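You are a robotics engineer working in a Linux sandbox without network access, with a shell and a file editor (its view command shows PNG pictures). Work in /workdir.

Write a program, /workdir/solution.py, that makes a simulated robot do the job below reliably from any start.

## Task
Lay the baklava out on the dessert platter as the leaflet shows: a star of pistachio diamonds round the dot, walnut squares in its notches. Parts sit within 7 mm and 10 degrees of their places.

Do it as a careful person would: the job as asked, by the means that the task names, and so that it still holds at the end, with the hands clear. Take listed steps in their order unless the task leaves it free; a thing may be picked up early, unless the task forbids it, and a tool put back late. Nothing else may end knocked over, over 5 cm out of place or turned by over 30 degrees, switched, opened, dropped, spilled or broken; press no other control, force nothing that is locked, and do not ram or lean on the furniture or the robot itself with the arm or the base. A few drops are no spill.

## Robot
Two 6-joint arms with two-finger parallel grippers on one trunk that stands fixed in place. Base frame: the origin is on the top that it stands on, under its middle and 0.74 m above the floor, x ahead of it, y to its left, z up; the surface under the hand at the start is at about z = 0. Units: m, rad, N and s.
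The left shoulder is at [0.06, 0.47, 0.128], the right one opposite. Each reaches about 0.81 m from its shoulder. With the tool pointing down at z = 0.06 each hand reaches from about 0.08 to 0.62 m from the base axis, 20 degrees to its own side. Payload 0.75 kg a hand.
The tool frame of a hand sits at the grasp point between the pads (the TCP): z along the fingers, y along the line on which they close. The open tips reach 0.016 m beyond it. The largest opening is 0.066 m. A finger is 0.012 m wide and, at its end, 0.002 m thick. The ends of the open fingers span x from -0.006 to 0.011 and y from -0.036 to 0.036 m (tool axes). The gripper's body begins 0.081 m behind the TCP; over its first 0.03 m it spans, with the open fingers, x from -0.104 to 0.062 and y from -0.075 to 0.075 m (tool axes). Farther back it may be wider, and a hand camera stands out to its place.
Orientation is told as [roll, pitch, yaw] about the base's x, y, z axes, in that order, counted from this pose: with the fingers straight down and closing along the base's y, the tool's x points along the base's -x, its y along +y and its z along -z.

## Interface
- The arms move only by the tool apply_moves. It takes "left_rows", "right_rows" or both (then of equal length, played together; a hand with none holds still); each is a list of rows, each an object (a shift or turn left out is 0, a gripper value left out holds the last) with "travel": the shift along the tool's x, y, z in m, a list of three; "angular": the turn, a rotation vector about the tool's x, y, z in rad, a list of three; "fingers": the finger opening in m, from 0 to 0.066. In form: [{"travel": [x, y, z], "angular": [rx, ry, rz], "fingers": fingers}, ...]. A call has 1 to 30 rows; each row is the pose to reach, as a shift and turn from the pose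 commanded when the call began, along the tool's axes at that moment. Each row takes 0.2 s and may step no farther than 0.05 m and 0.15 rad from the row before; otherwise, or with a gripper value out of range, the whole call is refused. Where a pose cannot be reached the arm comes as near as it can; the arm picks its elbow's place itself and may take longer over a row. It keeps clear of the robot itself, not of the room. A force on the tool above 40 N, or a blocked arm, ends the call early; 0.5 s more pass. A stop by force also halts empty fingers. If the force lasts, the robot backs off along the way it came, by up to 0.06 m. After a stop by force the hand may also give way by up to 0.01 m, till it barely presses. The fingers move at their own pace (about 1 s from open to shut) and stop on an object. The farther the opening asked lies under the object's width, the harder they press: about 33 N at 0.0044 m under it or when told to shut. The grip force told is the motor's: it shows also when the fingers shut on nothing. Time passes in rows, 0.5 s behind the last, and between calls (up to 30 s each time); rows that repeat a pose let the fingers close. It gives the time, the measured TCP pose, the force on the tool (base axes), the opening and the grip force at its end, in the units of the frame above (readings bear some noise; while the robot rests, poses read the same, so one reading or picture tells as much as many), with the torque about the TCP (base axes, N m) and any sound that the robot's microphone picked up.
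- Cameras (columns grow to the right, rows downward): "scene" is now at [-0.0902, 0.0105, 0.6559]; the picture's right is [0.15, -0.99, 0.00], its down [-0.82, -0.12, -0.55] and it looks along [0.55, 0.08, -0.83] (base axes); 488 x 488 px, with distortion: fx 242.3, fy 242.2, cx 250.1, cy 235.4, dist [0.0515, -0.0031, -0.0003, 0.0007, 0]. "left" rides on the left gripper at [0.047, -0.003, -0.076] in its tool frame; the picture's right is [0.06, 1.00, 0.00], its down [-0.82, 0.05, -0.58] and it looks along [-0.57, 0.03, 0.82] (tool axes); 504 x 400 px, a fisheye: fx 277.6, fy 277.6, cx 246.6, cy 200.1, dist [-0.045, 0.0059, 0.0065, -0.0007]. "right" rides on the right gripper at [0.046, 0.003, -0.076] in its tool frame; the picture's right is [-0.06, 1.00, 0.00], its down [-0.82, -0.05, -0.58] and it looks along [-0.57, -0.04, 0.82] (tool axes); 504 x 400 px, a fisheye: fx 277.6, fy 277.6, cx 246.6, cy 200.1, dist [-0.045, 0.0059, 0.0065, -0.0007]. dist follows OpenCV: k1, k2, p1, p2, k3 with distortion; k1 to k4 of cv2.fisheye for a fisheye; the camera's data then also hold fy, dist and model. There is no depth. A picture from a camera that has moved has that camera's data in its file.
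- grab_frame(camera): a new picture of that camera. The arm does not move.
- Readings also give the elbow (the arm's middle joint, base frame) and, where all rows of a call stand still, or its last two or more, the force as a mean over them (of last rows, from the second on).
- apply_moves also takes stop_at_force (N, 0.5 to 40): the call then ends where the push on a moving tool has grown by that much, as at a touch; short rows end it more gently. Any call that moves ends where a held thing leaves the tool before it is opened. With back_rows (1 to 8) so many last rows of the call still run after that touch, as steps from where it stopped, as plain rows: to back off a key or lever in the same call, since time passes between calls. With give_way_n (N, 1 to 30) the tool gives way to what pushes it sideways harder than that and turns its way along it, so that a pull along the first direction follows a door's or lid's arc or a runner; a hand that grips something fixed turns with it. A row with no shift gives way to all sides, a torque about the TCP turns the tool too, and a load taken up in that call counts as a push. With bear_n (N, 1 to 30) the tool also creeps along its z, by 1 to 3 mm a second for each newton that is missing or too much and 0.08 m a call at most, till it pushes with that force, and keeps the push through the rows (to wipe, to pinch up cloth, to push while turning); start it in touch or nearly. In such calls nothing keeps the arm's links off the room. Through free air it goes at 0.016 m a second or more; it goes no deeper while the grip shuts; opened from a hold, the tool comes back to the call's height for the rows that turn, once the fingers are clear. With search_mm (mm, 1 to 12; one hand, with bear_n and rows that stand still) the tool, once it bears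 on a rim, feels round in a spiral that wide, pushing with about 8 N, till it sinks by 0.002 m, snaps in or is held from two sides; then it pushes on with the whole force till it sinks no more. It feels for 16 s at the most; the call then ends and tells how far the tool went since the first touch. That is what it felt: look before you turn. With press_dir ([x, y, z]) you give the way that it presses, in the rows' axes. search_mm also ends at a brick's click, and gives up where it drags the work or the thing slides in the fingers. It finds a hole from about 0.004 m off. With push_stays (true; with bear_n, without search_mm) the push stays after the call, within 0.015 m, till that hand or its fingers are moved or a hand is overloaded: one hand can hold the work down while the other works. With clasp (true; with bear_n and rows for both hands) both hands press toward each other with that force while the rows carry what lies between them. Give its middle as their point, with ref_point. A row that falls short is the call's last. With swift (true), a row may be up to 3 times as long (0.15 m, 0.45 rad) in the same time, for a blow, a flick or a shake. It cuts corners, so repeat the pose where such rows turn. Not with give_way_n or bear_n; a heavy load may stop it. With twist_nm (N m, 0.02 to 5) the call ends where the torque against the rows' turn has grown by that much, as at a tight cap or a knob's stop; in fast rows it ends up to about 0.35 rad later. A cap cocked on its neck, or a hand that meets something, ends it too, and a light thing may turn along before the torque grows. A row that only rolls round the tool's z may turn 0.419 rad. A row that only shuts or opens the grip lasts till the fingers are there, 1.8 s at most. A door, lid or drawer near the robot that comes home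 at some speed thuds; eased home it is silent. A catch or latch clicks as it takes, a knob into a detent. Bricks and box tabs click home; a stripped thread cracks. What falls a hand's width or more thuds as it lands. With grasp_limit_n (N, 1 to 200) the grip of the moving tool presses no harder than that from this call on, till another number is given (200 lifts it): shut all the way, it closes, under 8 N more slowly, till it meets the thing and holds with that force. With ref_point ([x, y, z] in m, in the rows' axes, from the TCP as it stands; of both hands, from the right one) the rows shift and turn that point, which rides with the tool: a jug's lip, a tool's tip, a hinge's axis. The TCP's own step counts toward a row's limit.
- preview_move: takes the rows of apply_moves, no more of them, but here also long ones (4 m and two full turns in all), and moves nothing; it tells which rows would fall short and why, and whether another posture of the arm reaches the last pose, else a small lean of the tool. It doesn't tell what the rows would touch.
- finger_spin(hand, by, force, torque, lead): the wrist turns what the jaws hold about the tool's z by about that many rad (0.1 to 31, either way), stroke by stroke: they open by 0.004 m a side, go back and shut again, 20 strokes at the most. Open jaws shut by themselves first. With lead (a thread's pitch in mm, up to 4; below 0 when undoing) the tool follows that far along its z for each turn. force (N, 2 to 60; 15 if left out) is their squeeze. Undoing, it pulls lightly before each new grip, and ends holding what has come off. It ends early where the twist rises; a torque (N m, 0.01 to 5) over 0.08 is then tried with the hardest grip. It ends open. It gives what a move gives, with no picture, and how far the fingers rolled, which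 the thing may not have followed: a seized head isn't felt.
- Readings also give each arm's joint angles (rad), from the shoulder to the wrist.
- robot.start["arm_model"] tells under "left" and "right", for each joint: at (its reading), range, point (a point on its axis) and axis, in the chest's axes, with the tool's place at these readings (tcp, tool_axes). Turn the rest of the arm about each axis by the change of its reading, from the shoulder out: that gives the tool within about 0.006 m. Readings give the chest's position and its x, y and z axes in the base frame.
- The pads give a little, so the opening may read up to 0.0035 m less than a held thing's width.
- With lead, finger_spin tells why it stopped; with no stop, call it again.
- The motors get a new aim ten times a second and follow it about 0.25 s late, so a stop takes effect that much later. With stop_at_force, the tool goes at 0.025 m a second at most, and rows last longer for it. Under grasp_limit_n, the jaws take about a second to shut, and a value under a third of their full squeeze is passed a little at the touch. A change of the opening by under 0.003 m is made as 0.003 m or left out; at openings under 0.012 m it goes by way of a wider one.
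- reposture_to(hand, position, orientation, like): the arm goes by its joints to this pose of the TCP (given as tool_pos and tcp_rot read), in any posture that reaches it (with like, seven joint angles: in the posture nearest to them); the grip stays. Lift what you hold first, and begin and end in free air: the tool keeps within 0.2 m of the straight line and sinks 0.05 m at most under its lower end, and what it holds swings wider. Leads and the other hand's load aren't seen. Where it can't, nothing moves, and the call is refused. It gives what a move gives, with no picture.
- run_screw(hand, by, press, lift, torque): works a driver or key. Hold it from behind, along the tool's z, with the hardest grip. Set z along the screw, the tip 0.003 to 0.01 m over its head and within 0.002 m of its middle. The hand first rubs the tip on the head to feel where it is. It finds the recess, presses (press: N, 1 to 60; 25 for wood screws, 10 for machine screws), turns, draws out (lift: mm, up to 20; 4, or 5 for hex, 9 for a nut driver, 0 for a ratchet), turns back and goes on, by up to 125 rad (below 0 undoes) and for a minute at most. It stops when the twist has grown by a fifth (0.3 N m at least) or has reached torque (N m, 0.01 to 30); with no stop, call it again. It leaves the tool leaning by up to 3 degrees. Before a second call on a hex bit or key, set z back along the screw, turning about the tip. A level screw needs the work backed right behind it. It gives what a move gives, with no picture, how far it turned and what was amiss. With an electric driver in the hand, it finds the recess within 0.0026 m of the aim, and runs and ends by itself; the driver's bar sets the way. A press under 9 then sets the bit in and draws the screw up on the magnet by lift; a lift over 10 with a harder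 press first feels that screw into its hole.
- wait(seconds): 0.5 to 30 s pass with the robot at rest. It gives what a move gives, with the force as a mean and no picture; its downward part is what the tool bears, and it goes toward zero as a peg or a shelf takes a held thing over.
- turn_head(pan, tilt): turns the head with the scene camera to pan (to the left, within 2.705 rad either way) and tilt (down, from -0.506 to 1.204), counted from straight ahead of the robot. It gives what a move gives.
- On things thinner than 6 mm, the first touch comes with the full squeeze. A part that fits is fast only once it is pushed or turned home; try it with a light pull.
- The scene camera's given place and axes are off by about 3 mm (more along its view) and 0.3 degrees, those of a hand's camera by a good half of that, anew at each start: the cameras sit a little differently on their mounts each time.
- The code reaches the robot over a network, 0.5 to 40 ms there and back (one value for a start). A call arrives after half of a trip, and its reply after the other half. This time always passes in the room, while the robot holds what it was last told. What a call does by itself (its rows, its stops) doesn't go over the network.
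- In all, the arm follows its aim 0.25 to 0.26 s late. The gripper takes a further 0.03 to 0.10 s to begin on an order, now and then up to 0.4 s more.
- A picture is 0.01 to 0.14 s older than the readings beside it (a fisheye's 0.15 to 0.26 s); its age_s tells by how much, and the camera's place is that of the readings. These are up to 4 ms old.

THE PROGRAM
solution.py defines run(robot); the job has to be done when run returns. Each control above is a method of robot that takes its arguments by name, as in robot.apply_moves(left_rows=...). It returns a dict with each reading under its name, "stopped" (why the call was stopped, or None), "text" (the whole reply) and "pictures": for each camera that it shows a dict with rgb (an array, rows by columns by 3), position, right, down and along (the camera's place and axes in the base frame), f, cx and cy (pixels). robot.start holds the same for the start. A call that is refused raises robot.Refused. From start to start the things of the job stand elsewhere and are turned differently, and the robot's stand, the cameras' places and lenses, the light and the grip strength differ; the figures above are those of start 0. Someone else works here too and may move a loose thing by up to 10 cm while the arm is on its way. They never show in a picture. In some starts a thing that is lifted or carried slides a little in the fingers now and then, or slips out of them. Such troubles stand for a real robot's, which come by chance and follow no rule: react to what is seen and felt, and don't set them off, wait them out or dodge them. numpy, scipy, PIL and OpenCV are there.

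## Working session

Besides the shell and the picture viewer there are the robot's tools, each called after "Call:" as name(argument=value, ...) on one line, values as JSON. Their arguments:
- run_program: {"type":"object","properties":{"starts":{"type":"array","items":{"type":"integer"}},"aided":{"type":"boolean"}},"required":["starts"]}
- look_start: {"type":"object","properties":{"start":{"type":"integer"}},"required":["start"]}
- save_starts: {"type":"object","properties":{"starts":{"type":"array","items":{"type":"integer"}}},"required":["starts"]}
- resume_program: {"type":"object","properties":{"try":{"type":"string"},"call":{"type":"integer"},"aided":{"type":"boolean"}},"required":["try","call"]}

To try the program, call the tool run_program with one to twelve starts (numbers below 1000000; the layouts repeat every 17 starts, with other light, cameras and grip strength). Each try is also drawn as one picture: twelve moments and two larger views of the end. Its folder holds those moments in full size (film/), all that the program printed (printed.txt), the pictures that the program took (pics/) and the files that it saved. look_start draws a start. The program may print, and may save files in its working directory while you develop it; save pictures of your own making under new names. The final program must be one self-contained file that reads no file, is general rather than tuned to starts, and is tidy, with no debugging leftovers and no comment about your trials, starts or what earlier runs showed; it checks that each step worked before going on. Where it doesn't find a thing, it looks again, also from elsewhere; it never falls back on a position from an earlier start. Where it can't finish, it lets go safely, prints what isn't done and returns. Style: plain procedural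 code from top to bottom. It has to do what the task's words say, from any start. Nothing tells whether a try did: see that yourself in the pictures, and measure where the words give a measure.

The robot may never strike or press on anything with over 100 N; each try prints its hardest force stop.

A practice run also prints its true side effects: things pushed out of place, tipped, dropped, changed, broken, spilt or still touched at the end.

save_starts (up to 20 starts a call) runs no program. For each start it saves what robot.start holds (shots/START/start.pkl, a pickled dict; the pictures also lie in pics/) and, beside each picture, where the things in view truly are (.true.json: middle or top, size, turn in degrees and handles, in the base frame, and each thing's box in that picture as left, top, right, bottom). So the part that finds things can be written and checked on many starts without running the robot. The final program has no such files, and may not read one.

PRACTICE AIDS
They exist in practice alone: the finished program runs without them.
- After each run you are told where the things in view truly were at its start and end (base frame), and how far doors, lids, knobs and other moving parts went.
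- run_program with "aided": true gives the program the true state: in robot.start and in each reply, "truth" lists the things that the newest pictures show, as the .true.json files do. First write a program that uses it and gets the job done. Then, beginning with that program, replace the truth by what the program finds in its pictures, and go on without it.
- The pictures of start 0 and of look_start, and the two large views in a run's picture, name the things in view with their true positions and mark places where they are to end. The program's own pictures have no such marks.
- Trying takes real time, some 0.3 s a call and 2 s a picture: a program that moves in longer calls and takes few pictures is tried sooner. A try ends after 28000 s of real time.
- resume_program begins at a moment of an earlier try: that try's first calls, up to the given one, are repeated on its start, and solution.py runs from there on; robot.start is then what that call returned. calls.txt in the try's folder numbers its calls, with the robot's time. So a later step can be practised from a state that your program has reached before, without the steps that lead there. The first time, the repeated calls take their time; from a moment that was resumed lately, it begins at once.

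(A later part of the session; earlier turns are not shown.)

```bash
cd /workdir; cat src/e_job.py
```

```text
# ---------------------------------------------------------------- looking round

def take_turn(robot, arms, arm):
    for other in arms:
        if other is not arm or drifted(arm) and not arm["load"]:
            park(robot, other)


def distance_to(arm, frame):
    return norm(frame[:2, 3] - arm["shoulder"][:2])


def nearest_arm(arms, frame):
    return min(arms, key=lambda arm: distance_to(arm, frame))


def face(robot, arms, arm, target, distance=0.29, swing=0.0):
    """Points the hand's camera at a target from this distance, as steeply as the arm reaches."""
    take_turn(robot, arms, arm)
    way = target[:2, 3] - arm["shoulder"][:2]
    ahead = arm["mount"][:3, 3] + distance * np.array([-np.sin(0.3), 0, np.cos(0.3)])
    leans = np.radians(np.arange(0, 37, 4))[:, None]
    for lean in np.vstack([leans * axis for axis in ((0, -1, 0), (1, 0, 0), (-1, 0, 0))]):
        goal = (level(*target[:3, 3], np.arctan2(way[1], way[0])) @ pose(turn=lean)
                @ level(0, 0, 0, swing) @ TOOL_DOWN @ pose(-ahead))
        if in_reach(arm, goal, 0.015):
            return travel(robot, arm, goal, opening=None if arm["load"] else FULL_OPENING)
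    return False


def scene_view(robot, arms):
    take_turn(robot, arms, None)
    picture = robot.grab_frame(camera="scene")["pictures"]["scene"]
    return make_view(picture, camera_pose(picture))


def spot_platter(robot, arms, world):
    table = level(0.35, 0, 0, yaw_of(world["platter"]))
    world["platter"] = match_platter(scene_view(robot, arms), table, 0.3)


def calibrate(robot, arms, arm, world):
    """Learns the camera's place on the hand and the hand's true lean, over the white platter."""
    for swing in (0.0, 0.0, 0.6, -0.6):
        if face(robot, arms, arm, world["platter"], 0.22, swing):
            picture = robot.grab_frame(camera=arm["name"])["pictures"][arm["name"]]
            if calibrate_mount(arm, picture) and measure_platter(arm, hand_view(arm, picture), world, UNKNOWN):
                return True
        spot_platter(robot, arms, world)
    return False


def view_platter(robot, arms, arm, world, swing):
    """A measured picture of the whole platter, or None. An empty hand leaves a far platter to the other."""
    for turn in (swing, swing, swing + 0.4, swing - 0.4):
        aimed = world["platter"]
        if distance_to(arm, aimed) > 0.59 and not arm["load"]:
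            arm = nearest_arm(arms, aimed)
        if face(robot, arms, arm, aimed, swing=turn):
            view = look(robot, arm)
            if holds(arm):
                cover_piece(view, held_piece(arm))
            if measure_platter(arm, view, world, UNKNOWN):
                if apart(aimed, world["platter"]) < 0.025:
                    return view
                continue
        spot_platter(robot, arms, world)
    return None


def examine(robot, arms, near, kinds, known):
    """A piece near this pose, other than the known ones, however it leans. Two close views must agree on it."""
    target = level(*near[:2, 3], TRAY_TOPS + 0.003)
    arm, earlier = nearest_arm(arms, target), []
    for count, swing in enumerate((0.0, 0.8, -0.8, 1.6, -1.6)):
        if count >= 3 and not earlier:
            break
        if face(robot, arms, arm, target, 0.19, swing):
            fits = [fit for fit in find_askew(look(robot, arm), target, kinds)
                    if not any(coincide(fit, piece) for piece in known)]
            if fits and any(coincide(fits[0], fit) for fit in earlier):
                return fits[0]
            earlier += fits
    return None


def survey(robot, arms, arm, world):
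    """Notes what lies on the platter. Looks from further sides while glare or a finger may hide something,
    and from close by at pastry that fits no level piece; what such pastry may cover is kept in mind."""
    found, hidden = [], world["laid"]
    for swing in (0.0, 0.8, -0.8):
        view = view_platter(robot, arms, arm, world, swing)
        if view is None:
            return False
        hidden = [piece for piece in hidden
                  if not in_sight(view, in_base(world, piece)["pose"], 0.8 * corners(piece["kind"])).all()]
        found += [piece for piece in pieces_on_platter(view, world) if body_room(piece, found) > -0.003]
        hidden = [piece for piece in hidden if body_room(piece, found) > -0.003]
        blobs = pastry_blobs(view, world, found + hidden)
        if not blobs and all(near_any(piece, found) for piece in world["laid"]):
            break
    world["unclear"] = 0
    for blob in blobs:
        known = [in_base(world, piece) for piece in found + world["laid"] if lies_flat(piece)]
        piece = examine(robot, arms, world["platter"] @ blob, HALF_DIAGONALS, known)
        if piece:
            found = [*without(found, on_platter(world, piece)), on_platter(world, piece)]
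        else:
            world["unclear"] += 1
    if blobs:
        standing = [piece for piece in found if piece["pose"][2, 3] < PIECE_HEIGHT + 0.015]
        hidden = [piece for piece in world["laid"] if lies_flat(piece) and body_room(piece, standing) > -0.006]
    world["laid"] = found + hidden
    return True


def in_supply(world, pieces):
    """The pieces that lie neither on the platter nor behind it, where the leaflet with its drawings stands."""
    kept = []
    for piece in pieces:
        behind, aside = piece["pose"][:2, 3] - world["first platter"][:2, 3]
        on_leaflet = behind > LEAFLET_BEHIND and abs(aside) < LEAFLET_HALF_WIDTH
        if apart(piece["pose"], world["platter"]) > 0.14 and not on_leaflet:
            kept.append(piece)
    return kept


def scene_leads(robot, arms, kind):
    """Where the scene camera shows something like a piece; what looks most like this kind comes first."""
    leads = []
    for lead in match_pieces(scene_view(robot, arms), level(0.3, 0, TRAY_TOPS), 0.64, HALF_DIAGONALS, 0.002):
        way = lead["pose"][:2, 3] - nearest_arm(arms, lead["pose"])["shoulder"][:2]
        if way[0] > -0.02 and 0.12 < norm(way) < 0.66 and not near_any(lead, leads):
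            leads.append(lead)
    return sorted(leads, key=lambda lead: -lead["score"] * (2 if lead["kind"] == kind else 1))


def find_supply(robot, arms, world, kind):
    """A piece of this kind that lies off the platter, and its neighbours.

    Looks first where such pieces were last seen, then wherever the scene camera shows something like
    one. A piece counts only when two views agree on it."""
    for from_scene in (False, True):
        leads = in_supply(world, scene_leads(robot, arms, kind) if from_scene else world["supply"][kind])
        for _ in range(14 if from_scene else 3):
            if not leads:
                break
            target = level(*leads[0]["pose"][:2, 3], TRAY_TOPS)
            arm = nearest_arm(arms, target)
            seen = []
            if face(robot, arms, arm, target):
                seen = find_pieces(look(robot, arm), target, 0.17, NEARLY_LEVEL)
            wanted = [piece for piece in in_supply(world, seen) if piece["kind"] == kind]
            wanted.sort(key=lambda piece: apart(piece["pose"], world["platter"]))
            for piece in wanted:
                if any(apart(piece["pose"], lead["pose"]) < 0.025 for lead in leads):
                    world["supply"][kind] = [other for other in wanted if other is not piece] + [
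                        lead for lead in leads if not from_scene and not near_any(lead, seen)]
                    return piece, [other for other in seen if other is not piece]
            leads = wanted + [lead for lead in leads[1:] if not near_any(lead, seen)]
    return None, []


def find_fallen(robot, arms, world, kind):
    """A piece of this kind off the platter that doesn't lie level, as after a fall onto a rim."""
    for lead in in_supply(world, scene_leads(robot, arms, kind))[:4]:
        piece = examine(robot, arms, lead["pose"], [kind], [in_base(world, piece) for piece in world["laid"]])
        if piece:
            return piece
    return None


def near_any(piece, others):
    return any(apart(piece["pose"], other["pose"]) < 0.03 for other in others)


# ---------------------------------------------------------------- handling

def holds(arm):
    """Whether the fingers still stand as far apart as the load is wide."""
    if arm["load"] and abs(arm["opening"] - width_of(arm["load"]["kind"])) > 0.004:
        arm["load"] = None
    return arm["load"] is not None


def held_piece(arm):
    return {"kind": arm["load"]["kind"], "pose": tool_pose(arm) @ inv(arm["load"]["grasp"])}


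def let_go(robot, arm, play):
    """Opens each finger by this much and draws them straight up."""
    set_fingers(robot, arm, min(arm["opening"] + 0.0007 + 2 * play, FULL_OPENING))
    arm["load"] = None
    rise(robot, arm, CARRY_HEIGHT)


def pick(robot, arm, piece, grasp, around, least):
    """Takes a piece by two opposite faces and lifts it. Gives where it stood, or None if it wasn't gripped.

    At the first look from above, at least this share of its edges must be where they are expected."""
    kind = piece["kind"]
    play = np.clip(finger_room(piece, grasp, around) - 0.001, LEAST_PLAY, 0.007)
    path, within = [raised(piece["pose"] @ grasp, CARRY_HEIGHT)], 0.006
    for _ in range(6):
        if not settle(robot, arm, *path, within=within, opening=width_of(kind) + 2 * play):
            break
        piece, least = follow(look(robot, arm), piece, NEARLY_LEVEL, least), 0.5
        if piece is None:
            break
        goal = piece["pose"] @ grasp
        aside, above = apart(goal, tool_pose(arm)), tool_pose(arm)[2, 3] - goal[2, 3]
        if above < 0.005 and aside < 0.004:
            if max(aside, abs(above)) > 0.0013 and not settle(robot, arm, goal):
                break
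            arm["load"] = {"kind": kind, "grasp": grasp}
            if not (set_fingers(robot, arm, 0.0) and holds(arm)):
                let_go(robot, arm, play)
                return None
            rise(robot, arm, CARRY_HEIGHT)
            return piece["pose"]
        if above < 0.008 and aside > play:
            path = [raised(tool_pose(arm), 0.025), raised(goal, 0.025)]
        elif above > 0.02 and (play < 0.005 or aside > 0.015):
            path, within = [raised(goal, 0.025), raised(goal, 0.014)], 0.0012
        else:
            path, within = [raised(goal, min(above, 0.02)), goal], 0.003
    rise(robot, arm, CARRY_HEIGHT)
    return None


def check_load(robot, arm, world):
    """Measures in one picture how the piece sits in the hand, and tells whether the platter showed too."""
    view = look(robot, arm)
    held = follow(view, held_piece(arm), IN_HAND, 0.4)
    if held:
        arm["load"]["grasp"] = inv(held["pose"]) @ tool_pose(arm)
    cover_piece(view, held_piece(arm))
    return measure_platter(arm, view, world, NEARLY_LEVEL)


def tool_for(arm, world, landing, height):
    """The tool's pose that holds the piece this high over its landing."""
    return world["platter"] @ raised(landing["pose"], height) @ arm["load"]["grasp"]


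def left_to_go(arm, world, landing):
    """How far aside of its landing and how high over it the held piece is."""
    offset = (on_platter(world, held_piece(arm))["pose"] - landing["pose"])[:3, 3]
    return norm(offset[:2]), offset[2]


def choose_landing(arm, world, place, to_wait):
    """How the held piece will stand at its place or, if that is blocked or out of reach, at a free spot."""
    grasp, others = arm["load"]["grasp"], world["laid"]
    landing = best_landing(arm, world, eased(place, others), grasp, 0.0)[1]
    if landing and not to_wait and has_room(place, others):
        return landing
    return cheapest(best_landing(arm, world, eased(waiting, others), grasp, 0.003)
                    for waiting in free_spots(place["kind"], others, place))[1]


def hover(robot, arms, arm, world, place, to_wait):
    """Carries the piece over its landing and makes sure that the platter is still there. Gives the landing."""
    landing = choose_landing(arm, world, place, to_wait)
    for _ in range(5):
        if landing is None:
            break
        expected = world["platter"]
        settle(robot, arm, *way_round(arm, world, landing, tool_for(arm, world, landing, CARRY_HEIGHT)), within=0.005)
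        if not holds(arm):
            break
        stayed = check_load(robot, arm, world) and apart(expected, world["platter"]) < 0.022
        if not (stayed or view_platter(robot, arms, arm, world, 0.0) and holds(arm)):
            break
        goal = tool_for(arm, world, landing, 0)
        if reach_cost(arm, goal, 0.0) == np.inf:
            landing = choose_landing(arm, world, place, to_wait)
        elif stayed and apart(goal, tool_pose(arm)) < 0.008 and norm(turn_of(inv(tool_pose(arm)) @ goal)) < 0.15:
            return landing
    return None


def move_and_check(robot, arm, world, *path, touching=False):
    """Moves the held piece and measures it anew. Tells whether it is still held, over the unmoved platter."""
    expected = world["platter"]
    if not (travel(robot, arm, *path, touching=touching) and holds(arm)):
        return False
    check_load(robot, arm, world)
    return apart(expected, world["platter"]) < 0.01


def slip_in(robot, arm, world, landing):
    """Lines the piece up over its neighbours and lowers it a little way between them."""
    if not settle(robot, arm, tool_for(arm, world, landing, PIECE_HEIGHT + 0.008), within=0.002):
        return False
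    for _ in range(2):
        if not (holds(arm) and move_and_check(robot, arm, world, tool_for(arm, world, landing, LINE_UP_HEIGHT))):
            return False
        if left_to_go(arm, world, landing)[1] < PIECE_HEIGHT - 0.001:
            return True
    return False


def lower_to_floor(robot, arm, world, landing):
    """Sets the piece straight down, and again if it comes to stand aside. Tells whether it stands there."""
    path = []
    for attempt in range(3):
        if not move_and_check(robot, arm, world, *path, tool_for(arm, world, landing, -0.001), touching=True):
            return False
        above = left_to_go(arm, world, landing)[1]
        if above > 0.002 and not move_and_check(robot, arm, world, raised(tool_pose(arm), -above), touching=True):
            return False
        aside, above = left_to_go(arm, world, landing)
        if aside < 0.0016 + 0.0006 * attempt and above < 0.003 + 0.001 * attempt:
            return True
        path = [raised(tool_pose(arm), 0.01), tool_for(arm, world, landing, 0.01)]
    return False


def lower_to_tops(robot, arm, world, landing):
    """Lowers the piece till the fingertips are just over its neighbours' tops. Tells whether it hangs there."""
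    for attempt in range(5):
        if not move_and_check(robot, arm, world, tool_for(arm, world, landing, release_height(arm))):
            return False
        aside, above = left_to_go(arm, world, landing)
        if aside < 0.0013 + 0.0003 * attempt and -0.001 < above - release_height(arm) < 0.0015 + 0.0005 * attempt:
            return True
    return False


def release_height(arm):
    return TIP_CLEARANCE - apply(arm["load"]["grasp"], TIP_CORNERS)[:, 2].min()


def lift_load(robot, arm):
    """Takes the held piece back up to the height at which it is carried."""
    lacking = FLOOR_Z + PIECE_HEIGHT + CARRY_HEIGHT - held_piece(arm)["pose"][2, 3]
    if lacking > 0.003:
        rise(robot, arm, lacking)


def put_down(robot, arms, arm, world, place):
    """Sets the held piece down at its place or, failing that, at a free spot of the platter, and tells if it did.

    The fingers swing out as they open, so they stay out of gaps in which they would strike a neighbour."""
    for to_wait in (False, False, True):
        landing = hover(robot, arms, arm, world, place, to_wait)
        if landing and slip_in(robot, arm, world, landing):
            landing = drawn_in(landing)
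            room = finger_room(landing, arm["load"]["grasp"], world["laid"]) - FINGER_SWING
            if (lower_to_floor if room > LEAST_PLAY else lower_to_tops)(robot, arm, world, landing):
                let_go(robot, arm, np.clip(room, LEAST_PLAY, 0.004))
                world["laid"].append(landing)
                return True
        if holds(arm):
            if landing:
                world["failed"].append(landing["pose"] @ arm["load"]["grasp"])
            lift_load(robot, arm)
        if not holds(arm):
            break
    return False


def put_back(robot, arm, origin):
    """Sets the held piece down where it was taken."""
    goal = origin @ arm["load"]["grasp"]
    lift_load(robot, arm)
    if settle(robot, arm, raised(goal, CARRY_HEIGHT), raised(goal, LINE_UP_HEIGHT)):
        travel(robot, arm, goal, touching=True)
    let_go(robot, arm, LEAST_PLAY)


# ---------------------------------------------------------------- the job

def among_laid(world, piece):
    """A piece on the platter and the others there, in the base frame."""
    return in_base(world, piece), [in_base(world, other) for other in without(world["laid"], piece)]


def next_move(robot, arms, world):
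    """The piece to move next, its neighbours and its place; None if no piece is found.

    If no hand can take a new piece on its way, the step's nearest place is filled with it, or vacated for it."""
    move = move_on_platter(world)
    if move:
        return *among_laid(world, move[0]), move[1]
    kind = due_places(world)[0]["kind"]
    piece, around = find_supply(robot, arms, world, kind)
    piece = piece or find_fallen(robot, arms, world, kind)
    if piece is None:
        return None
    world["source"] = piece["pose"]
    place = next(place for place in due_places(world) if has_room(place, world["laid"]))
    if plan_move(arms, world, piece, around, place, world["laid"]):
        return piece, around, place
    nearest = min((other for other in places() if other["step"] == place["step"]),
                  key=lambda other: apart(in_base(world, other)["pose"], piece["pose"]))
    for laid in world["laid"]:
        if fills(laid, nearest):
            return *among_laid(world, laid), place
    return piece, around, nearest


def touch_up(world, place):
    """The move that sets the piece at this place right, if it lies within its tolerance but not neatly."""
    for piece in world["laid"]:
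        if fills(piece, place) and not fills(piece, place, NEAT_TOLERANCE):
            return *among_laid(world, piece), place
    return None


def move_piece(robot, arms, world, piece, around, place):
    """Takes a piece to its place, or to where the other hand can.
    A piece that can't be gripped as it was thought to lie is examined from close by."""
    others = without(world["laid"], on_platter(world, piece))
    for least in (0.9, 0.5):
        plan = plan_move(arms, world, piece, around, place, others)
        if plan:
            arm, grasp, landing = plan
            world["arm"] = arm
            take_turn(robot, arms, arm)
            origin = pick(robot, arm, piece, grasp, around, least)
            if origin is not None:
                world["laid"] = others
                if holds(arm) and not put_down(robot, arms, arm, world, landing) and holds(arm):
                    put_back(robot, arm, origin)
                return
        piece = least > 0.5 and examine(robot, arms, piece["pose"], [piece["kind"]], around)
        if not piece:
            return


def lay_out(robot, arms, world):
    """Moves piece after piece, looking the platter over each time. Gives why it stopped short, or None.

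    A piece that has just filled its place is touched up once, while it is still easy to get at."""
    fewest, idle, move = np.inf, 0, None
    while survey(robot, arms, world["arm"], world):
        lacking = len(open_places(world["laid"]))
        move = move and lacking < fewest and touch_up(world, move[2])
        fewest, idle = (lacking, 0) if lacking < fewest else (fewest, idle + 1)
        if not (lacking or move):
            return "some pastry on the platter can't be made out" if world["unclear"] else None
        if idle == PATIENCE:
            return "the next piece can't be found or laid"
        move = move or next_move(robot, arms, world)
        if move:
            move_piece(robot, arms, world, *move)
    return "the platter can't be found"


def run(robot):
    arms = [make_arm(robot, name) for name in ("left", "right")]
    world = {"platter": level(0, 0, 0), "source": level(0, 0, 0), "arm": arms[0], "laid": [], "unclear": 0,
             "supply": {kind: [] for kind in HALF_DIAGONALS}, "failed": []}
    for arm in arms:
        set_aim(robot, arm, park_pose(arm))
    spot_platter(robot, arms, world)
    if all(calibrate(robot, arms, arm, world) for arm in arms[::-1]):
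        world["first platter"] = world["platter"]
        trouble = lay_out(robot, arms, world)
    else:
        trouble = "a hand's camera doesn't make out the platter and the fingers"
    take_turn(robot, arms, None)
    if trouble is None:
        print("Done: all 16 pieces lie in their places.")
        return
    print(f"Not done: {trouble}.")
    for kind in HALF_DIAGONALS:
        lacking = sum(place["kind"] == kind for place in open_places(world["laid"]))
        print(f"{lacking} of the 8 {kind} pieces are not in their places.")
```

```bash
cd /workdir; cat src/c_see.py src/z_dev.py
```

```text
# ---------------------------------------------------------------- pictures

def camera_pose(picture):
    frame = pose(picture["position"])
    axes = np.array([picture["right"], picture["down"], picture["along"]]).T
    frame[:3, :3] = Rotation.from_matrix(axes).as_matrix()
    return frame


def make_view(picture, eye):
    """A picture with its lens and pose, and the channels that the measurements work on."""
    rgb = np.asarray(picture["rgb"], np.float32)
    red, blue = rgb[..., 0], rgb[..., 2]
    lens = np.array([[picture["f"], 0, picture["cx"]], [0, picture["fy"], picture["cy"]], [0, 0, 1]])
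    fisheye = picture["model"] == "fisheye"
    rows, columns = np.indices(red.shape)
    off_axis = np.hypot((columns - picture["cx"]) / picture["f"], (rows - picture["cy"]) / picture["fy"])
    clear = np.zeros(red.shape, np.uint8)
    clear[2:-2, 2:-2] = off_axis[2:-2, 2:-2] < (FISHEYE_CIRCLE if fisheye else np.inf)
    return {"eye": eye, "lens": lens, "dist": np.array(picture["dist"], float),
            "fisheye": fisheye, "inside": clear.copy(), "clear": clear,
            "red": red, "blue": blue, "golden": (red - blue) / (red + 10), "light": np.log(red + 100)}


def without_lines(image):
    """The image with its thin dark lines painted over."""
    return cv2.morphologyEx(image, cv2.MORPH_CLOSE, cv2.getStructuringElement(cv2.MORPH_ELLIPSE, (13, 13)))


def project(view, points):
    """Pixels of points that are given in the camera's frame."""
    across = norm(points[..., :2], axis=-1, keepdims=True) + 1e-12
    angle = np.arctan2(across, points[..., 2:])
    if view["fisheye"]:
        radius, terms = np.minimum(angle, 1.4), view["dist"]
    else:
        radius, terms = np.tan(np.minimum(angle, 1.1)), view["dist"][[0, 1, 4]]
    radius = radius * np.polyval([*terms[::-1], 1], radius ** 2)
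    return points[..., :2] / across * radius * np.diag(view["lens"])[:2] + view["lens"][:2, 2]


def pixels_of(view, frame, points):
    return project(view, apply(inv(view["eye"]) @ frame, points))


def sample(image, pixels):
    return map_coordinates(image, [pixels[..., 1], pixels[..., 0]], order=1, output=np.float32)


def cover(view, pixels):
    """Marks a polygon of the picture as hidden."""
    polygon = [np.round(pixels).astype(np.int32)]
    cv2.fillPoly(view["clear"], polygon, 0)
    cv2.polylines(view["clear"], polygon, True, 0, 3)


def finger_outline(opening):
    """One finger's silhouette in the tool frame, from its knuckle over its tip to its root."""
    points = [(22, 90, -30), (17.3, 17.4, -25), (12.9, 9, -4), (8.82, 1.2, 15.45), (8.82, 0, 15.45),
              (-1.26, 0, 15.45), (-6.04, 0.8, -4), (-20, 5, -60), (-20, 90, -76)]
    return np.array(points) / 1000 + [0, opening / 2, 0]


def hand_view(arm, picture):
    view = make_view(picture, tool_pose(arm) @ arm["mount"])
    points = finger_outline(arm["opening"])
    dense = np.linspace(points, np.roll(points, -1, 0), 8, axis=1).reshape(-1, 3)
    for side in (1, -1):
        cover(view, pixels_of(view, tool_pose(arm), dense * [1, side, 1]))
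    return view


def look(robot, arm):
    return hand_view(arm, robot.grab_frame(camera=arm["name"])["pictures"][arm["name"]])


def from_above(view, image, frame, half, step):
    """The image laid onto the frame's xy plane (rows along x), and where that shows something."""
    ticks = np.arange(-round(half / step), round(half / step) + 1) * step
    points = np.stack(np.broadcast_arrays(ticks[:, None], ticks, 0.0), -1)
    pixels = pixels_of(view, frame, points).astype(np.float32)
    flat = cv2.remap(image, pixels[..., 0], pixels[..., 1], cv2.INTER_LINEAR)
    clear = cv2.remap(view["clear"], pixels[..., 0], pixels[..., 1], cv2.INTER_NEAREST)
    return flat, clear.astype(np.float32), ticks


def in_sight(view, frame, points):
    return sample(view["clear"], pixels_of(view, frame, points)) > 0.99


def profiles(view, image, frame, points, normals, window, order):
    """How much the image falls (order 1) or how high it is (order 0) along each normal.

    Also gives the lines of sight to these spots, in the camera's frame."""
    offsets = np.linspace(-window, window, 81)
    spots = apply(inv(view["eye"]) @ frame, points[:, None] + offsets[:, None] * normals[:, None])
    pixels = project(view, spots)
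    per_pixel = 80 / np.median(norm(pixels[:, -1] - pixels[:, 0], axis=1))
    strength = gaussian_filter1d(sample(image, pixels), 0.7 * per_pixel, order=order, mode="nearest")
    strength *= (-per_pixel) ** order * (sample(view["clear"], pixels) > 0.99)
    return np.maximum(strength, 0), unit(spots)


def peaks_of(strength, sights, least, weights=1.0):
    """The line of sight to each profile's peak, and whether that is strong enough."""
    best, rows = (strength * weights).argmax(1), np.arange(len(strength))
    beside = np.minimum(strength[rows, np.maximum(best - 1, 0)], strength[rows, np.minimum(best + 1, 80)])
    return sights[rows, best], (beside > least) & (best > 2) & (best < 78)


def align(view, frame, points, normals, sights, weights, prior, spread, slack):
    """Moves the frame until its edge points lie on the lines of sight, held to the prior by spread.

    Gives the frame and each point's miss; misses beyond slack count less and less."""
    tangents = np.cross(normals, [0, 0, 1])
    stiffness = 1 / np.square(spread)
    for _ in range(5):
        eye = inv(frame) @ view["eye"]
        across = unit(np.cross(sights @ eye[:3, :3].T, tangents))
        miss = (across * (points - eye[:3, 3])).sum(1)
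        slopes = np.c_[across, np.cross(points, across)]
        weighted = slopes.T * weights / (1 + (miss / slack) ** 2) / 0.0005 ** 2
        away = inv(prior) @ frame
        step = -np.linalg.solve(weighted @ slopes + np.diag(stiffness),
                                weighted @ miss + stiffness * np.r_[away[:3, 3], turn_of(away)])
        frame = frame @ pose(step[:3], step[3:])
    return frame, abs(miss)


def pixel_size(view, frame):
    return norm(view["eye"][:3, 3] - frame[:3, 3]) / view["lens"][0, 0]


def calibrate_mount(arm, picture):
    """Finds where the camera really sits from the outlines of the fingers before a bright ground:
    first on a grid of shifts, then from the edges near the best of them."""
    view = make_view(picture, arm["mount"])
    light = np.log(np.maximum(view["red"], view["blue"]) + 40)
    points = finger_outline(arm["opening"])
    spots, outward = [], []
    for side in (1, -1):
        for first, last in points[[[2, 3], [4, 5], [5, 6]]] * [1, side, 1]:
            spots.append(first + np.linspace(0.2, 0.85, 12)[:, None] * (last - first))
            pixels = pixels_of(view, pose(), spots[-1])
            outward += [unit((pixels[-1] - pixels[0])[::-1] * [-side, side])] * 12
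    spots, outward = np.vstack(spots), np.array(outward)

    grid = np.mgrid[-10:11, -10:11, -10:11].reshape(3, -1).T * 0.0015
    pixels = pixels_of(view, pose(), spots - grid[:, None])
    shift = grid[(sample(light, pixels + 3 * outward) - sample(light, pixels - 3 * outward)).sum(1).argmax()]
    for window in (6, 4, 2.5, 2):
        offsets = np.linspace(-window, window, 81)
        pixels, *moved = [pixels_of(view, pose(), spots - shift - 0.001 * axis) for axis in np.eye(4, 3, -1)]
        profile = sample(light, pixels[:, None] + offsets[:, None] * outward[:, None])
        step = gaussian_filter1d(profile, 28 / window, order=1, mode="nearest") * 40 / window
        good = step.max(1) > 0.08
        slopes = ((moved - pixels) * outward).sum(2).T[good] / 0.001
        misses, change = offsets[step.argmax(1)][good], np.zeros(3)
        for _ in range(8):
            weighted = slopes.T / (1 + ((misses - slopes @ change) / (window / 4)) ** 2)
            change = np.linalg.solve(weighted @ slopes + 5e4 * np.eye(3), weighted @ misses - 5e4 * shift)
        shift = shift + change
    if (abs(misses - slopes @ change) < 0.5).sum() < 40:
        return False
    arm["mount"] = pose(shift) @ arm["mount"]
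    return True


# ---------------------------------------------------------------- pieces

def piece_template(kind, yaw, step):
    """Weights of a band inside and a band outside a top's outline."""
    ticks = np.arange(-round(0.044 / step), round(0.044 / step) + 1) * step
    normals = apply(level(0, 0, 0, yaw), face_normals(kind))
    beyond = (ticks[:, None, None] * normals[:, 0] + ticks[:, None] * normals[:, 1]).max(-1)
    beyond -= width_of(kind) / 2
    inside = np.exp(-0.5 * (beyond / step + 2.2) ** 2 / 1.2 ** 2)
    outside = np.exp(-0.5 * (beyond / step - 1.5) ** 2 / 0.9 ** 2)
    return (inside / inside.sum()).astype(np.float32), (outside / outside.sum()).astype(np.float32)


def match_pieces(view, plane, half, kinds, step=0.001):
    """Rough poses of the tops that lie in this plane, the clearest first."""
    golden, clear, ticks = from_above(view, view["golden"], plane, half, step)
    golden *= clear
    found = []
    for kind in kinds:
        yaws = np.arange(0, SYMMETRY[kind] - 0.01, np.radians(6))
        scores = []
        for yaw in yaws:
            means = []
            for band in piece_template(kind, yaw, step):
                shown = cv2.filter2D(clear, -1, band, borderType=cv2.BORDER_CONSTANT)
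                means.append(cv2.filter2D(golden, -1, band, borderType=cv2.BORDER_CONSTANT) / (shown + 1e-3))
            scores.append((means[0] - means[1]) * shown * (shown > 0.55) * (means[0] > 0.3))
        best, score = np.argmax(scores, 0), np.max(scores, 0)
        peaks = (score == cv2.dilate(score, np.ones((15, 15), np.uint8))) & (score > 0.09)
        for row, column in np.argwhere(peaks):
            frame = plane @ level(ticks[row], ticks[column], 0, yaws[best[row, column]])
            found.append({"kind": kind, "pose": frame, "score": score[row, column]})
    return sorted(found, key=lambda piece: -piece["score"])


def matches_near(view, plane, kinds):
    return [seed for seed in match_pieces(view, plane, 0.075, kinds) if apart(seed["pose"], plane) < 0.03][:3]


def fit_piece(view, piece, spread):
    """Fits a piece's top to its edges, and tells which share of them bears that out and which is in sight.

    Beyond an edge it gets paler (platter, tray) or darker (gap, side face). A side face in full view has
    dark layers of its own; there the edge at its foot helps to tell the top's edge from them."""
    ends = corners(piece["kind"])
    shares = np.linspace(0.12, 0.88, 16)[:, None]
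    points = np.vstack([a + shares * (b - a) for a, b in zip(ends, np.roll(ends, -1, 0))])
    normals = np.repeat(face_normals(piece["kind"]), 16, 0)
    frame, pixel = piece["pose"], pixel_size(view, piece["pose"])
    for window, slack in ((0.003, 2.0), (0.002, 1.0), (0.001, 0.5)):
        eye = (inv(frame) @ view["eye"])[:3, 3]
        side_face = ((eye - points) * normals).sum(1, keepdims=True) / eye[2] * PIECE_HEIGHT / pixel
        paler, sights = profiles(view, view["golden"], frame, points, normals, window + pixel, 1)
        darker = profiles(view, view["light"], frame, points, normals, window + pixel, 1)[0]
        foot = profiles(view, view["golden"], frame, points - [0, 0, PIECE_HEIGHT], normals, window + pixel, 1)[0]
        edge = paler + darker * np.where(side_face > 8, 0.2, 1.1)
        sights, good = peaks_of(edge, sights, 0.02, 0.03 + foot * (side_face > 0))
        frame, miss = align(view, frame, points, normals, sights, good, piece["pose"], spread, slack * pixel)
    support = (good & (miss < 0.0002 + 0.7 * pixel)).reshape(4, 16).mean(1)
    pinned = min(support[0::2].max(), support[1::2].max()) > 0.35
    return {"kind": piece["kind"], "pose": frame, "support": support.mean() * pinned,
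            "shown": in_sight(view, frame, points + 2 * pixel * normals).mean()}


def cover_piece(view, piece, margin=0.001):
    top = corners(piece["kind"]) * (1 + 2 * margin / width_of(piece["kind"]))
    pixels = pixels_of(view, piece["pose"], np.vstack([top, top - [0, 0, PIECE_HEIGHT]]))
    cover(view, cv2.convexHull(pixels.astype(np.float32))[:, 0])


def find_pieces(view, plane, half, spread, known=()):
    """The pieces whose tops lie in this plane, to within the spread; the known ones are tried as well."""
    seeds = [*known, *match_pieces(view, plane, half, HALF_DIAGONALS)]
    pieces = []
    for piece in sorted((fit_piece(view, seed, spread) for seed in seeds), key=lambda fit: -fit["support"]):
        if piece["support"] > max(0.5, 0.7 * piece["shown"]) and body_room(piece, pieces) > -0.003:
            pieces.append(piece)
    return pieces


def follow(view, piece, spread, least):
    """Finds a known piece again near its last pose, if this share of its edges bears it out."""
    view = dict(view, clear=view["inside"])
    lower = dict(piece, pose=raised(piece["pose"], -0.004))
    seeds = [piece, *matches_near(view, piece["pose"], [piece["kind"]]), lower]
    best = max((fit_piece(view, seed, spread) for seed in seeds), key=lambda fit: fit["support"])
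    if best["support"] < least:
        return None
    return dict(best, pose=turned_like(piece["kind"], best["pose"], piece["pose"]))


def find_askew(view, near, kinds):
    """Fits of tops near a level pose that may lean or lie on other pieces, the best first."""
    planes = [near, raised(near, PIECE_HEIGHT), *(raised(near, 0.003) @ pose(turn=0.35 * way) for way in circle(6))]
    seeds = [seed for plane in planes for seed in matches_near(view, plane, kinds)]
    fits = [fit_piece(view, fit_piece(view, seed, ASKEW), ASKEW) for seed in seeds]
    fits = [fit for fit in fits if fit["support"] > 0.7 and 0.018 < fit["pose"][2, 3] < 0.07]
    return sorted(fits, key=lambda fit: -fit["support"])


# ---------------------------------------------------------------- platter

def match_platter(view, near, half):
    """The likeliest pose of the platter's white disc within half of a pose."""
    step = 0.002
    plane = level(*near[:2, 3], FLOOR_Z + RIM_RISE)
    white = np.log(view["blue"] + 20)
    white, clear, ticks = from_above(view, white, plane, half + 0.16, step)
    white = cv2.GaussianBlur(cv2.morphologyEx(white, cv2.MORPH_CLOSE, np.ones((5, 5), np.uint8)), (0, 0), 1.0)
    rise_x, rise_y = np.gradient(white)
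    scale = cv2.erode(clear, np.ones((5, 5), np.uint8)) / np.maximum(np.hypot(rise_x, rise_y), 0.12)
    x, y = np.mgrid[-82:83, -82:83] * step
    radius = np.hypot(x, y) + 1e-9
    band = np.exp(-0.5 * ((radius - RIM_RADIUS) / 0.003) ** 2) / radius
    votes = -sum(cv2.filter2D(rise * scale, -1, band * along, borderType=cv2.BORDER_CONSTANT)
                 for rise, along in ((rise_x, x), (rise_y, y)))
    row, column = np.unravel_index(votes.argmax(), votes.shape)
    return level(near[0, 3] + ticks[row], near[1, 3] + ticks[column], FLOOR_Z, yaw_of(near))


def fit_platter(view, rough, spread, reach):
    """Fits the platter to its outer edge and its blue ring, seeking them within this reach.

    Gives how many points bear that out, and the pose. Before the white leaflet the edge may not show."""
    ways = circle(180)
    rim, ring = ways * RIM_RADIUS + [0, 0, RIM_RISE], ways * RING_RADIUS
    ground = without_lines(view["red"])
    plain = cv2.dilate(view["golden"], np.ones((5, 5), np.uint8)) < 0.42
    ink = (1 - view["red"] / (ground + 1)) * plain * (ground > 70)
    white = np.log(without_lines(view["blue"]) + 60)
    frame, pixel = rough, pixel_size(view, rough)
    for window, slack in ((0.012, 6.0), (0.009, 3.0), (0.006, 2.0), (0.004, 1.0), (0.002, 0.7)):
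        if window > reach:
            continue
        to_rim, on_rim = peaks_of(*profiles(view, white, frame, rim, ways, window + pixel, 1), 0.06)
        to_ring, on_ring = peaks_of(*profiles(view, ink, frame, ring, ways, window + pixel, 0), 0.12)
        from_within = ways @ (inv(frame) @ view["eye"])[:3, 3] < RIM_RADIUS
        good = np.r_[on_rim & from_within, on_ring & (window < 0.008)]
        frame, miss = align(view, frame, np.vstack([rim, ring]), np.vstack([ways, ways]),
                            np.vstack([to_rim, to_ring]), good * 0.5, rough, spread, slack * pixel)
    on_rim, on_ring = (good & (miss < 0.0003 + 0.6 * pixel)).reshape(2, -1).sum(1)
    rim_shown = (from_within & in_sight(view, frame, rim)).sum()
    ring_shown = (sample(plain * view["clear"], pixels_of(view, frame, ring)) > 0.99).sum()
    sound = on_rim >= max(18, 0.6 * rim_shown) or on_rim >= 12 and on_ring >= max(25, 0.6 * ring_shown)
    return (on_rim + on_ring) * sound, frame


def rim_turn(view, platter):
    """By how much the platter is turned from this pose, going by the pattern on its rim."""
    radii = (0.129 + 0.001 * np.arange(16))[:, None, None]
    points = circle(896) * radii + (0.005 + 0.3 * (radii - 0.138)) * [0, 0, 1]
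    pixels = pixels_of(view, platter @ level(0, 0, 0, RIM_WAVES_TURN), points)
    shown = ((sample(view["clear"], pixels) > 0.99) & (sample(view["golden"], pixels) < 0.4)).all(0)
    shown = minimum_filter1d(shown, 17, mode="wrap")
    if shown.mean() < 0.04:
        return 0.0
    band = sample(view["red"], pixels)
    waves = np.fft.rfft((band / (uniform_filter1d(band, 16, mode="wrap") + 1) - 1) * shown) / shown.sum()
    fine, coarse = (waves[:, count] @ RIM_WAVES[count].conj() for count in (56, 32))
    if abs(fine) < 0.012:
        return 0.0
    turns = (np.arange(-3, 4) * 2 * np.pi - np.angle(fine)) / 56
    return turns[np.argmax((coarse * np.exp(32j * turns)).real / 0.03 - (turns / 0.14) ** 2)]


def measure_platter(arm, view, world, spread):
    """Finds the platter in a hand's picture. As it lies level at a known height, it also shows how far
    the hand truly leans and hangs from its readings; the arm and the view are set right by that."""
    seeds = (world["platter"], 0.006), (world["platter"], 0.012), (match_platter(view, world["platter"], 0.12), 0.012)
    support, platter = max((fit_platter(view, seed, spread, reach) for seed, reach in seeds), key=lambda fit: fit[0])
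    if support < 45:
        return False
    in_camera = inv(view["eye"]) @ platter
    arm["tilt"] += apply(level(0, 0, 0, -azimuth(arm, arm["read"])), np.cross(platter[:3, 2], [0, 0, 1]))
    arm["drop"] += (tool_pose(arm) @ arm["mount"] @ in_camera)[2, 3] - FLOOR_Z
    view["eye"] = tool_pose(arm) @ arm["mount"]
    platter = level(*(view["eye"] @ in_camera)[:2, 3], FLOOR_Z, yaw_of(world["platter"]))
    world["platter"] = platter @ level(0, 0, 0, rim_turn(view, platter))
    return True


def pieces_on_platter(view, world):
    """The pieces that stand on the platter, in its frame."""
    tops = raised(world["platter"], PIECE_HEIGHT)
    pieces = find_pieces(view, tops, 0.15, ON_LEVEL, [in_base(world, piece) for piece in world["laid"] + places()])
    return [on_platter(world, piece) for piece in pieces if apart(piece["pose"], tops) < 0.14]


def pastry_blobs(view, world, pieces):
    """Where pastry shows on the platter that is none of these pieces, in the platter's frame."""
    for piece in pieces:
        cover_piece(view, in_base(world, piece), 0.002)
    golden, clear, ticks = from_above(view, view["golden"], raised(world["platter"], PIECE_HEIGHT), 0.14, 0.001)
    pastry = (golden > 0.4) & (clear > 0) & (np.hypot(ticks[:, None], ticks) < 0.13)
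    pastry = cv2.morphologyEx(pastry.astype(np.uint8), cv2.MORPH_OPEN, np.ones((7, 7), np.uint8))
    _, _, stats, middles = cv2.connectedComponentsWithStats(pastry)
    return [level(*(ticks[0] + 0.001 * middle[::-1]), PIECE_HEIGHT)
            for stat, middle in zip(stats[1:], middles[1:]) if stat[cv2.CC_STAT_AREA] > 200]




# ================= dev only =================
import pickle as _pk, time as _tm, traceback as _tb
_LOG=[]; _EV=[]; _T=[0.0]
def _ev(*a):
    s=' '.join(str(x) for x in a); _EV.append((len(_LOG),s))
def print(*a,**k):
    _ev('PRINT',*a); __builtins__['print'](*a,**k) if isinstance(__builtins__,dict) else __builtins__.print(*a,**k)
class _Proxy:
    def __init__(s,r):
        s.r=r; s.start=dict(r.start); s.Refused=r.Refused
        if not {'left','right'}<=set(s.start.get('pictures',{})):
            s.start.update(r.wait(seconds=0.5)); s.start['pictures']={h:r.grab_frame(camera=h)['pictures'][h] for h in ('left','right')}
    def __getattr__(s,n):
        def f(**k):
            try: o=getattr(s.r,n)(**k)
            except s.Refused as e: print('REFUSED',n,str(e)[:200]); raise
            _LOG.append((n,k,o)); _T[0]=o.get('time_s',_T[0]); return o
        return f
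def _mm(T): return np.round(T[:3,3]*1000,1).tolist()
def _wrap(name,fmt):
    g=globals(); f=g[name]
    def w(*a,**k):
        o=f(*a,**k)
        try:
            t=fmt(o,*a,**k)
            if t: _ev(name,t)
        except Exception as e: _ev(name,'fmt error',repr(e))
        return o
    g[name]=w
def _deg(v): return np.round(np.degrees(v),1).tolist()
def _f_travel(o,robot,arm,*goals,**k):
    m=tool_pose(arm)
    return f"{arm['name']} {o} goal {_mm(goals[-1])} err {np.round((m-goals[-1])[:3,3]*1000,1).tolist()} rot {_deg(turn_of(m@inv(goals[-1])))} w {arm['opening']} t {_T[0]}"
_wrap('travel',_f_travel)
_wrap('recover',lambda o,r,arm:arm['name'])
_wrap('set_fingers',lambda o,r,arm,op:f"{op:.4f} -> {arm['opening']} at {_mm(tool_pose(arm))}")
_wrap('calibrate_mount',lambda o,arm,p:f"{arm['name']} {o} {_mm(arm['mount'])}")
_wrap('measure_platter',lambda o,arm,v,w,s:f"{arm['name']} {o} {_mm(w['platter'])} yaw {np.degrees(yaw_of(w['platter'])):.1f} tilt {_deg(arm['tilt'][:2])} drop {arm['drop']*1000:.1f}")
_wrap('follow',lambda o,v,p,s,l:'None' if o is None else f"s {o['support']:.2f} {_mm(o['pose'])} moved {np.round((o['pose']-p['pose'])[:3,3]*1000,1).tolist()} rot {_deg(turn_of(o['pose']@inv(p['pose'])))} n {_deg(o['pose'][:2,2])}")
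def _laid(w):
    out=[]
    for p in w['laid']:
        d,t=min((off_place(p,pl) for pl in places() if pl['kind']==p['kind']))
        out.append(f"{p['kind'][0]}{np.degrees(np.arctan2(p['pose'][1,3],p['pose'][0,3]))%360:.0f}:{d*1000:.1f}/{np.degrees(t):.0f}")
    return f"n={len(out)} unclear {w['unclear']} yaw {np.degrees(yaw_of(w['platter'])):.1f} "+' '.join(sorted(out))
_W={}
def _f_survey(o,r,arms,arm,w):
    _W['w']=w; _W['arms']=arms; return f"{o} {_laid(w)}"
_wrap('survey',_f_survey)
_wrap('find_supply',lambda o,r,a,w,k:f"{k} {None if o[0] is None else _mm(o[0]['pose'])} around {len(o[1])}")
_wrap('plan_move',lambda o,arms,w,p,ar,pl,ot:'None' if o is None else f"{o[0]['name']} lean {np.degrees(np.arcsin(o[1][2,0])):.0f} place {_mm(pl['pose'])} {'direct' if o[2] is pl else 'via '+str(_mm(o[2]['pose']))}")
_wrap('examine',lambda o,r,a,n,k,kn:f"at {_mm(n)[:2]} "+('None' if o is None else f"{o['kind']} s {o['support']:.2f} {_mm(o['pose'])} tilt {np.degrees(tilt_of(o['pose'])):.0f}"))
_wrap('find_askew',lambda o,*a:str([(f['kind'][0],round(float(f['support']),2),np.round(_mm(f['pose'])).astype(int).tolist(),round(np.degrees(tilt_of(f['pose'])))) for f in o[:3]]))
_wrap('pastry_blobs',lambda o,*a:str([_mm(b)[:2] for b in o]) if o else None)
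_wrap('pick',lambda o,*a:str(o is not None))
_wrap('touch_up',lambda o,*a:'yes' if o else None)
_wrap('put_back',lambda o,*a:'!')
_wrap('hover',lambda o,r,arms,arm,w,pl,tw:'None' if o is None else f"shift {np.round((o['pose']-pl['pose'])[:2,3]*1000,1).tolist()} body {body_room(o,w['laid'])*1000:.1f} finger {min(99,finger_room(o,arm['load']['grasp'],w['laid'])*1000):.0f} depth {-apply(arm['load']['grasp'],(PAD_X,0,TIP_Z))[2]*1000:.1f}")
_wrap('left_to_go',lambda o,*a:f"{o[0]*1000:.1f} {o[1]*1000:.1f}")
for _n in ('slip_in','lower_to_floor','lower_to_tops'): _wrap(_n,lambda o,*a:str(o))
_wrap('let_go',lambda o,*a:'.')
_run=run
def run(robot):
    t0=_tm.process_time()
    robot=_Proxy(robot)
    try: _run(robot)
    except Exception: print(_tb.format_exc())
    for n,k,o in _LOG:
        for p in o.get('pictures',{}).values(): p['rgb']=cv2.imencode('.png',p['rgb'])[1] if not globals().get('_REPLAY') else p['rgb']
    if not globals().get('_REPLAY'): _pk.dump(dict(start=robot.start,log=_LOG),open('log.pkl','wb'))
    open(globals().get('_REPLAY') or 'events.txt','w').write('\n'.join(f'{i} {s}' for i,s in _EV)+'\n')
    print('calls',len(_LOG),'pics',sum(n=='grab_frame' for n,_,_ in _LOG),'sim',_T[0],'cpu',round(_tm.process_time()-t0),'stops',[(i+1,o['stopped'][:40]) for i,(_,_,o) in enumerate(_LOG) if o.get('stopped')])
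    if _W: print(_laid(_W['w']))
```

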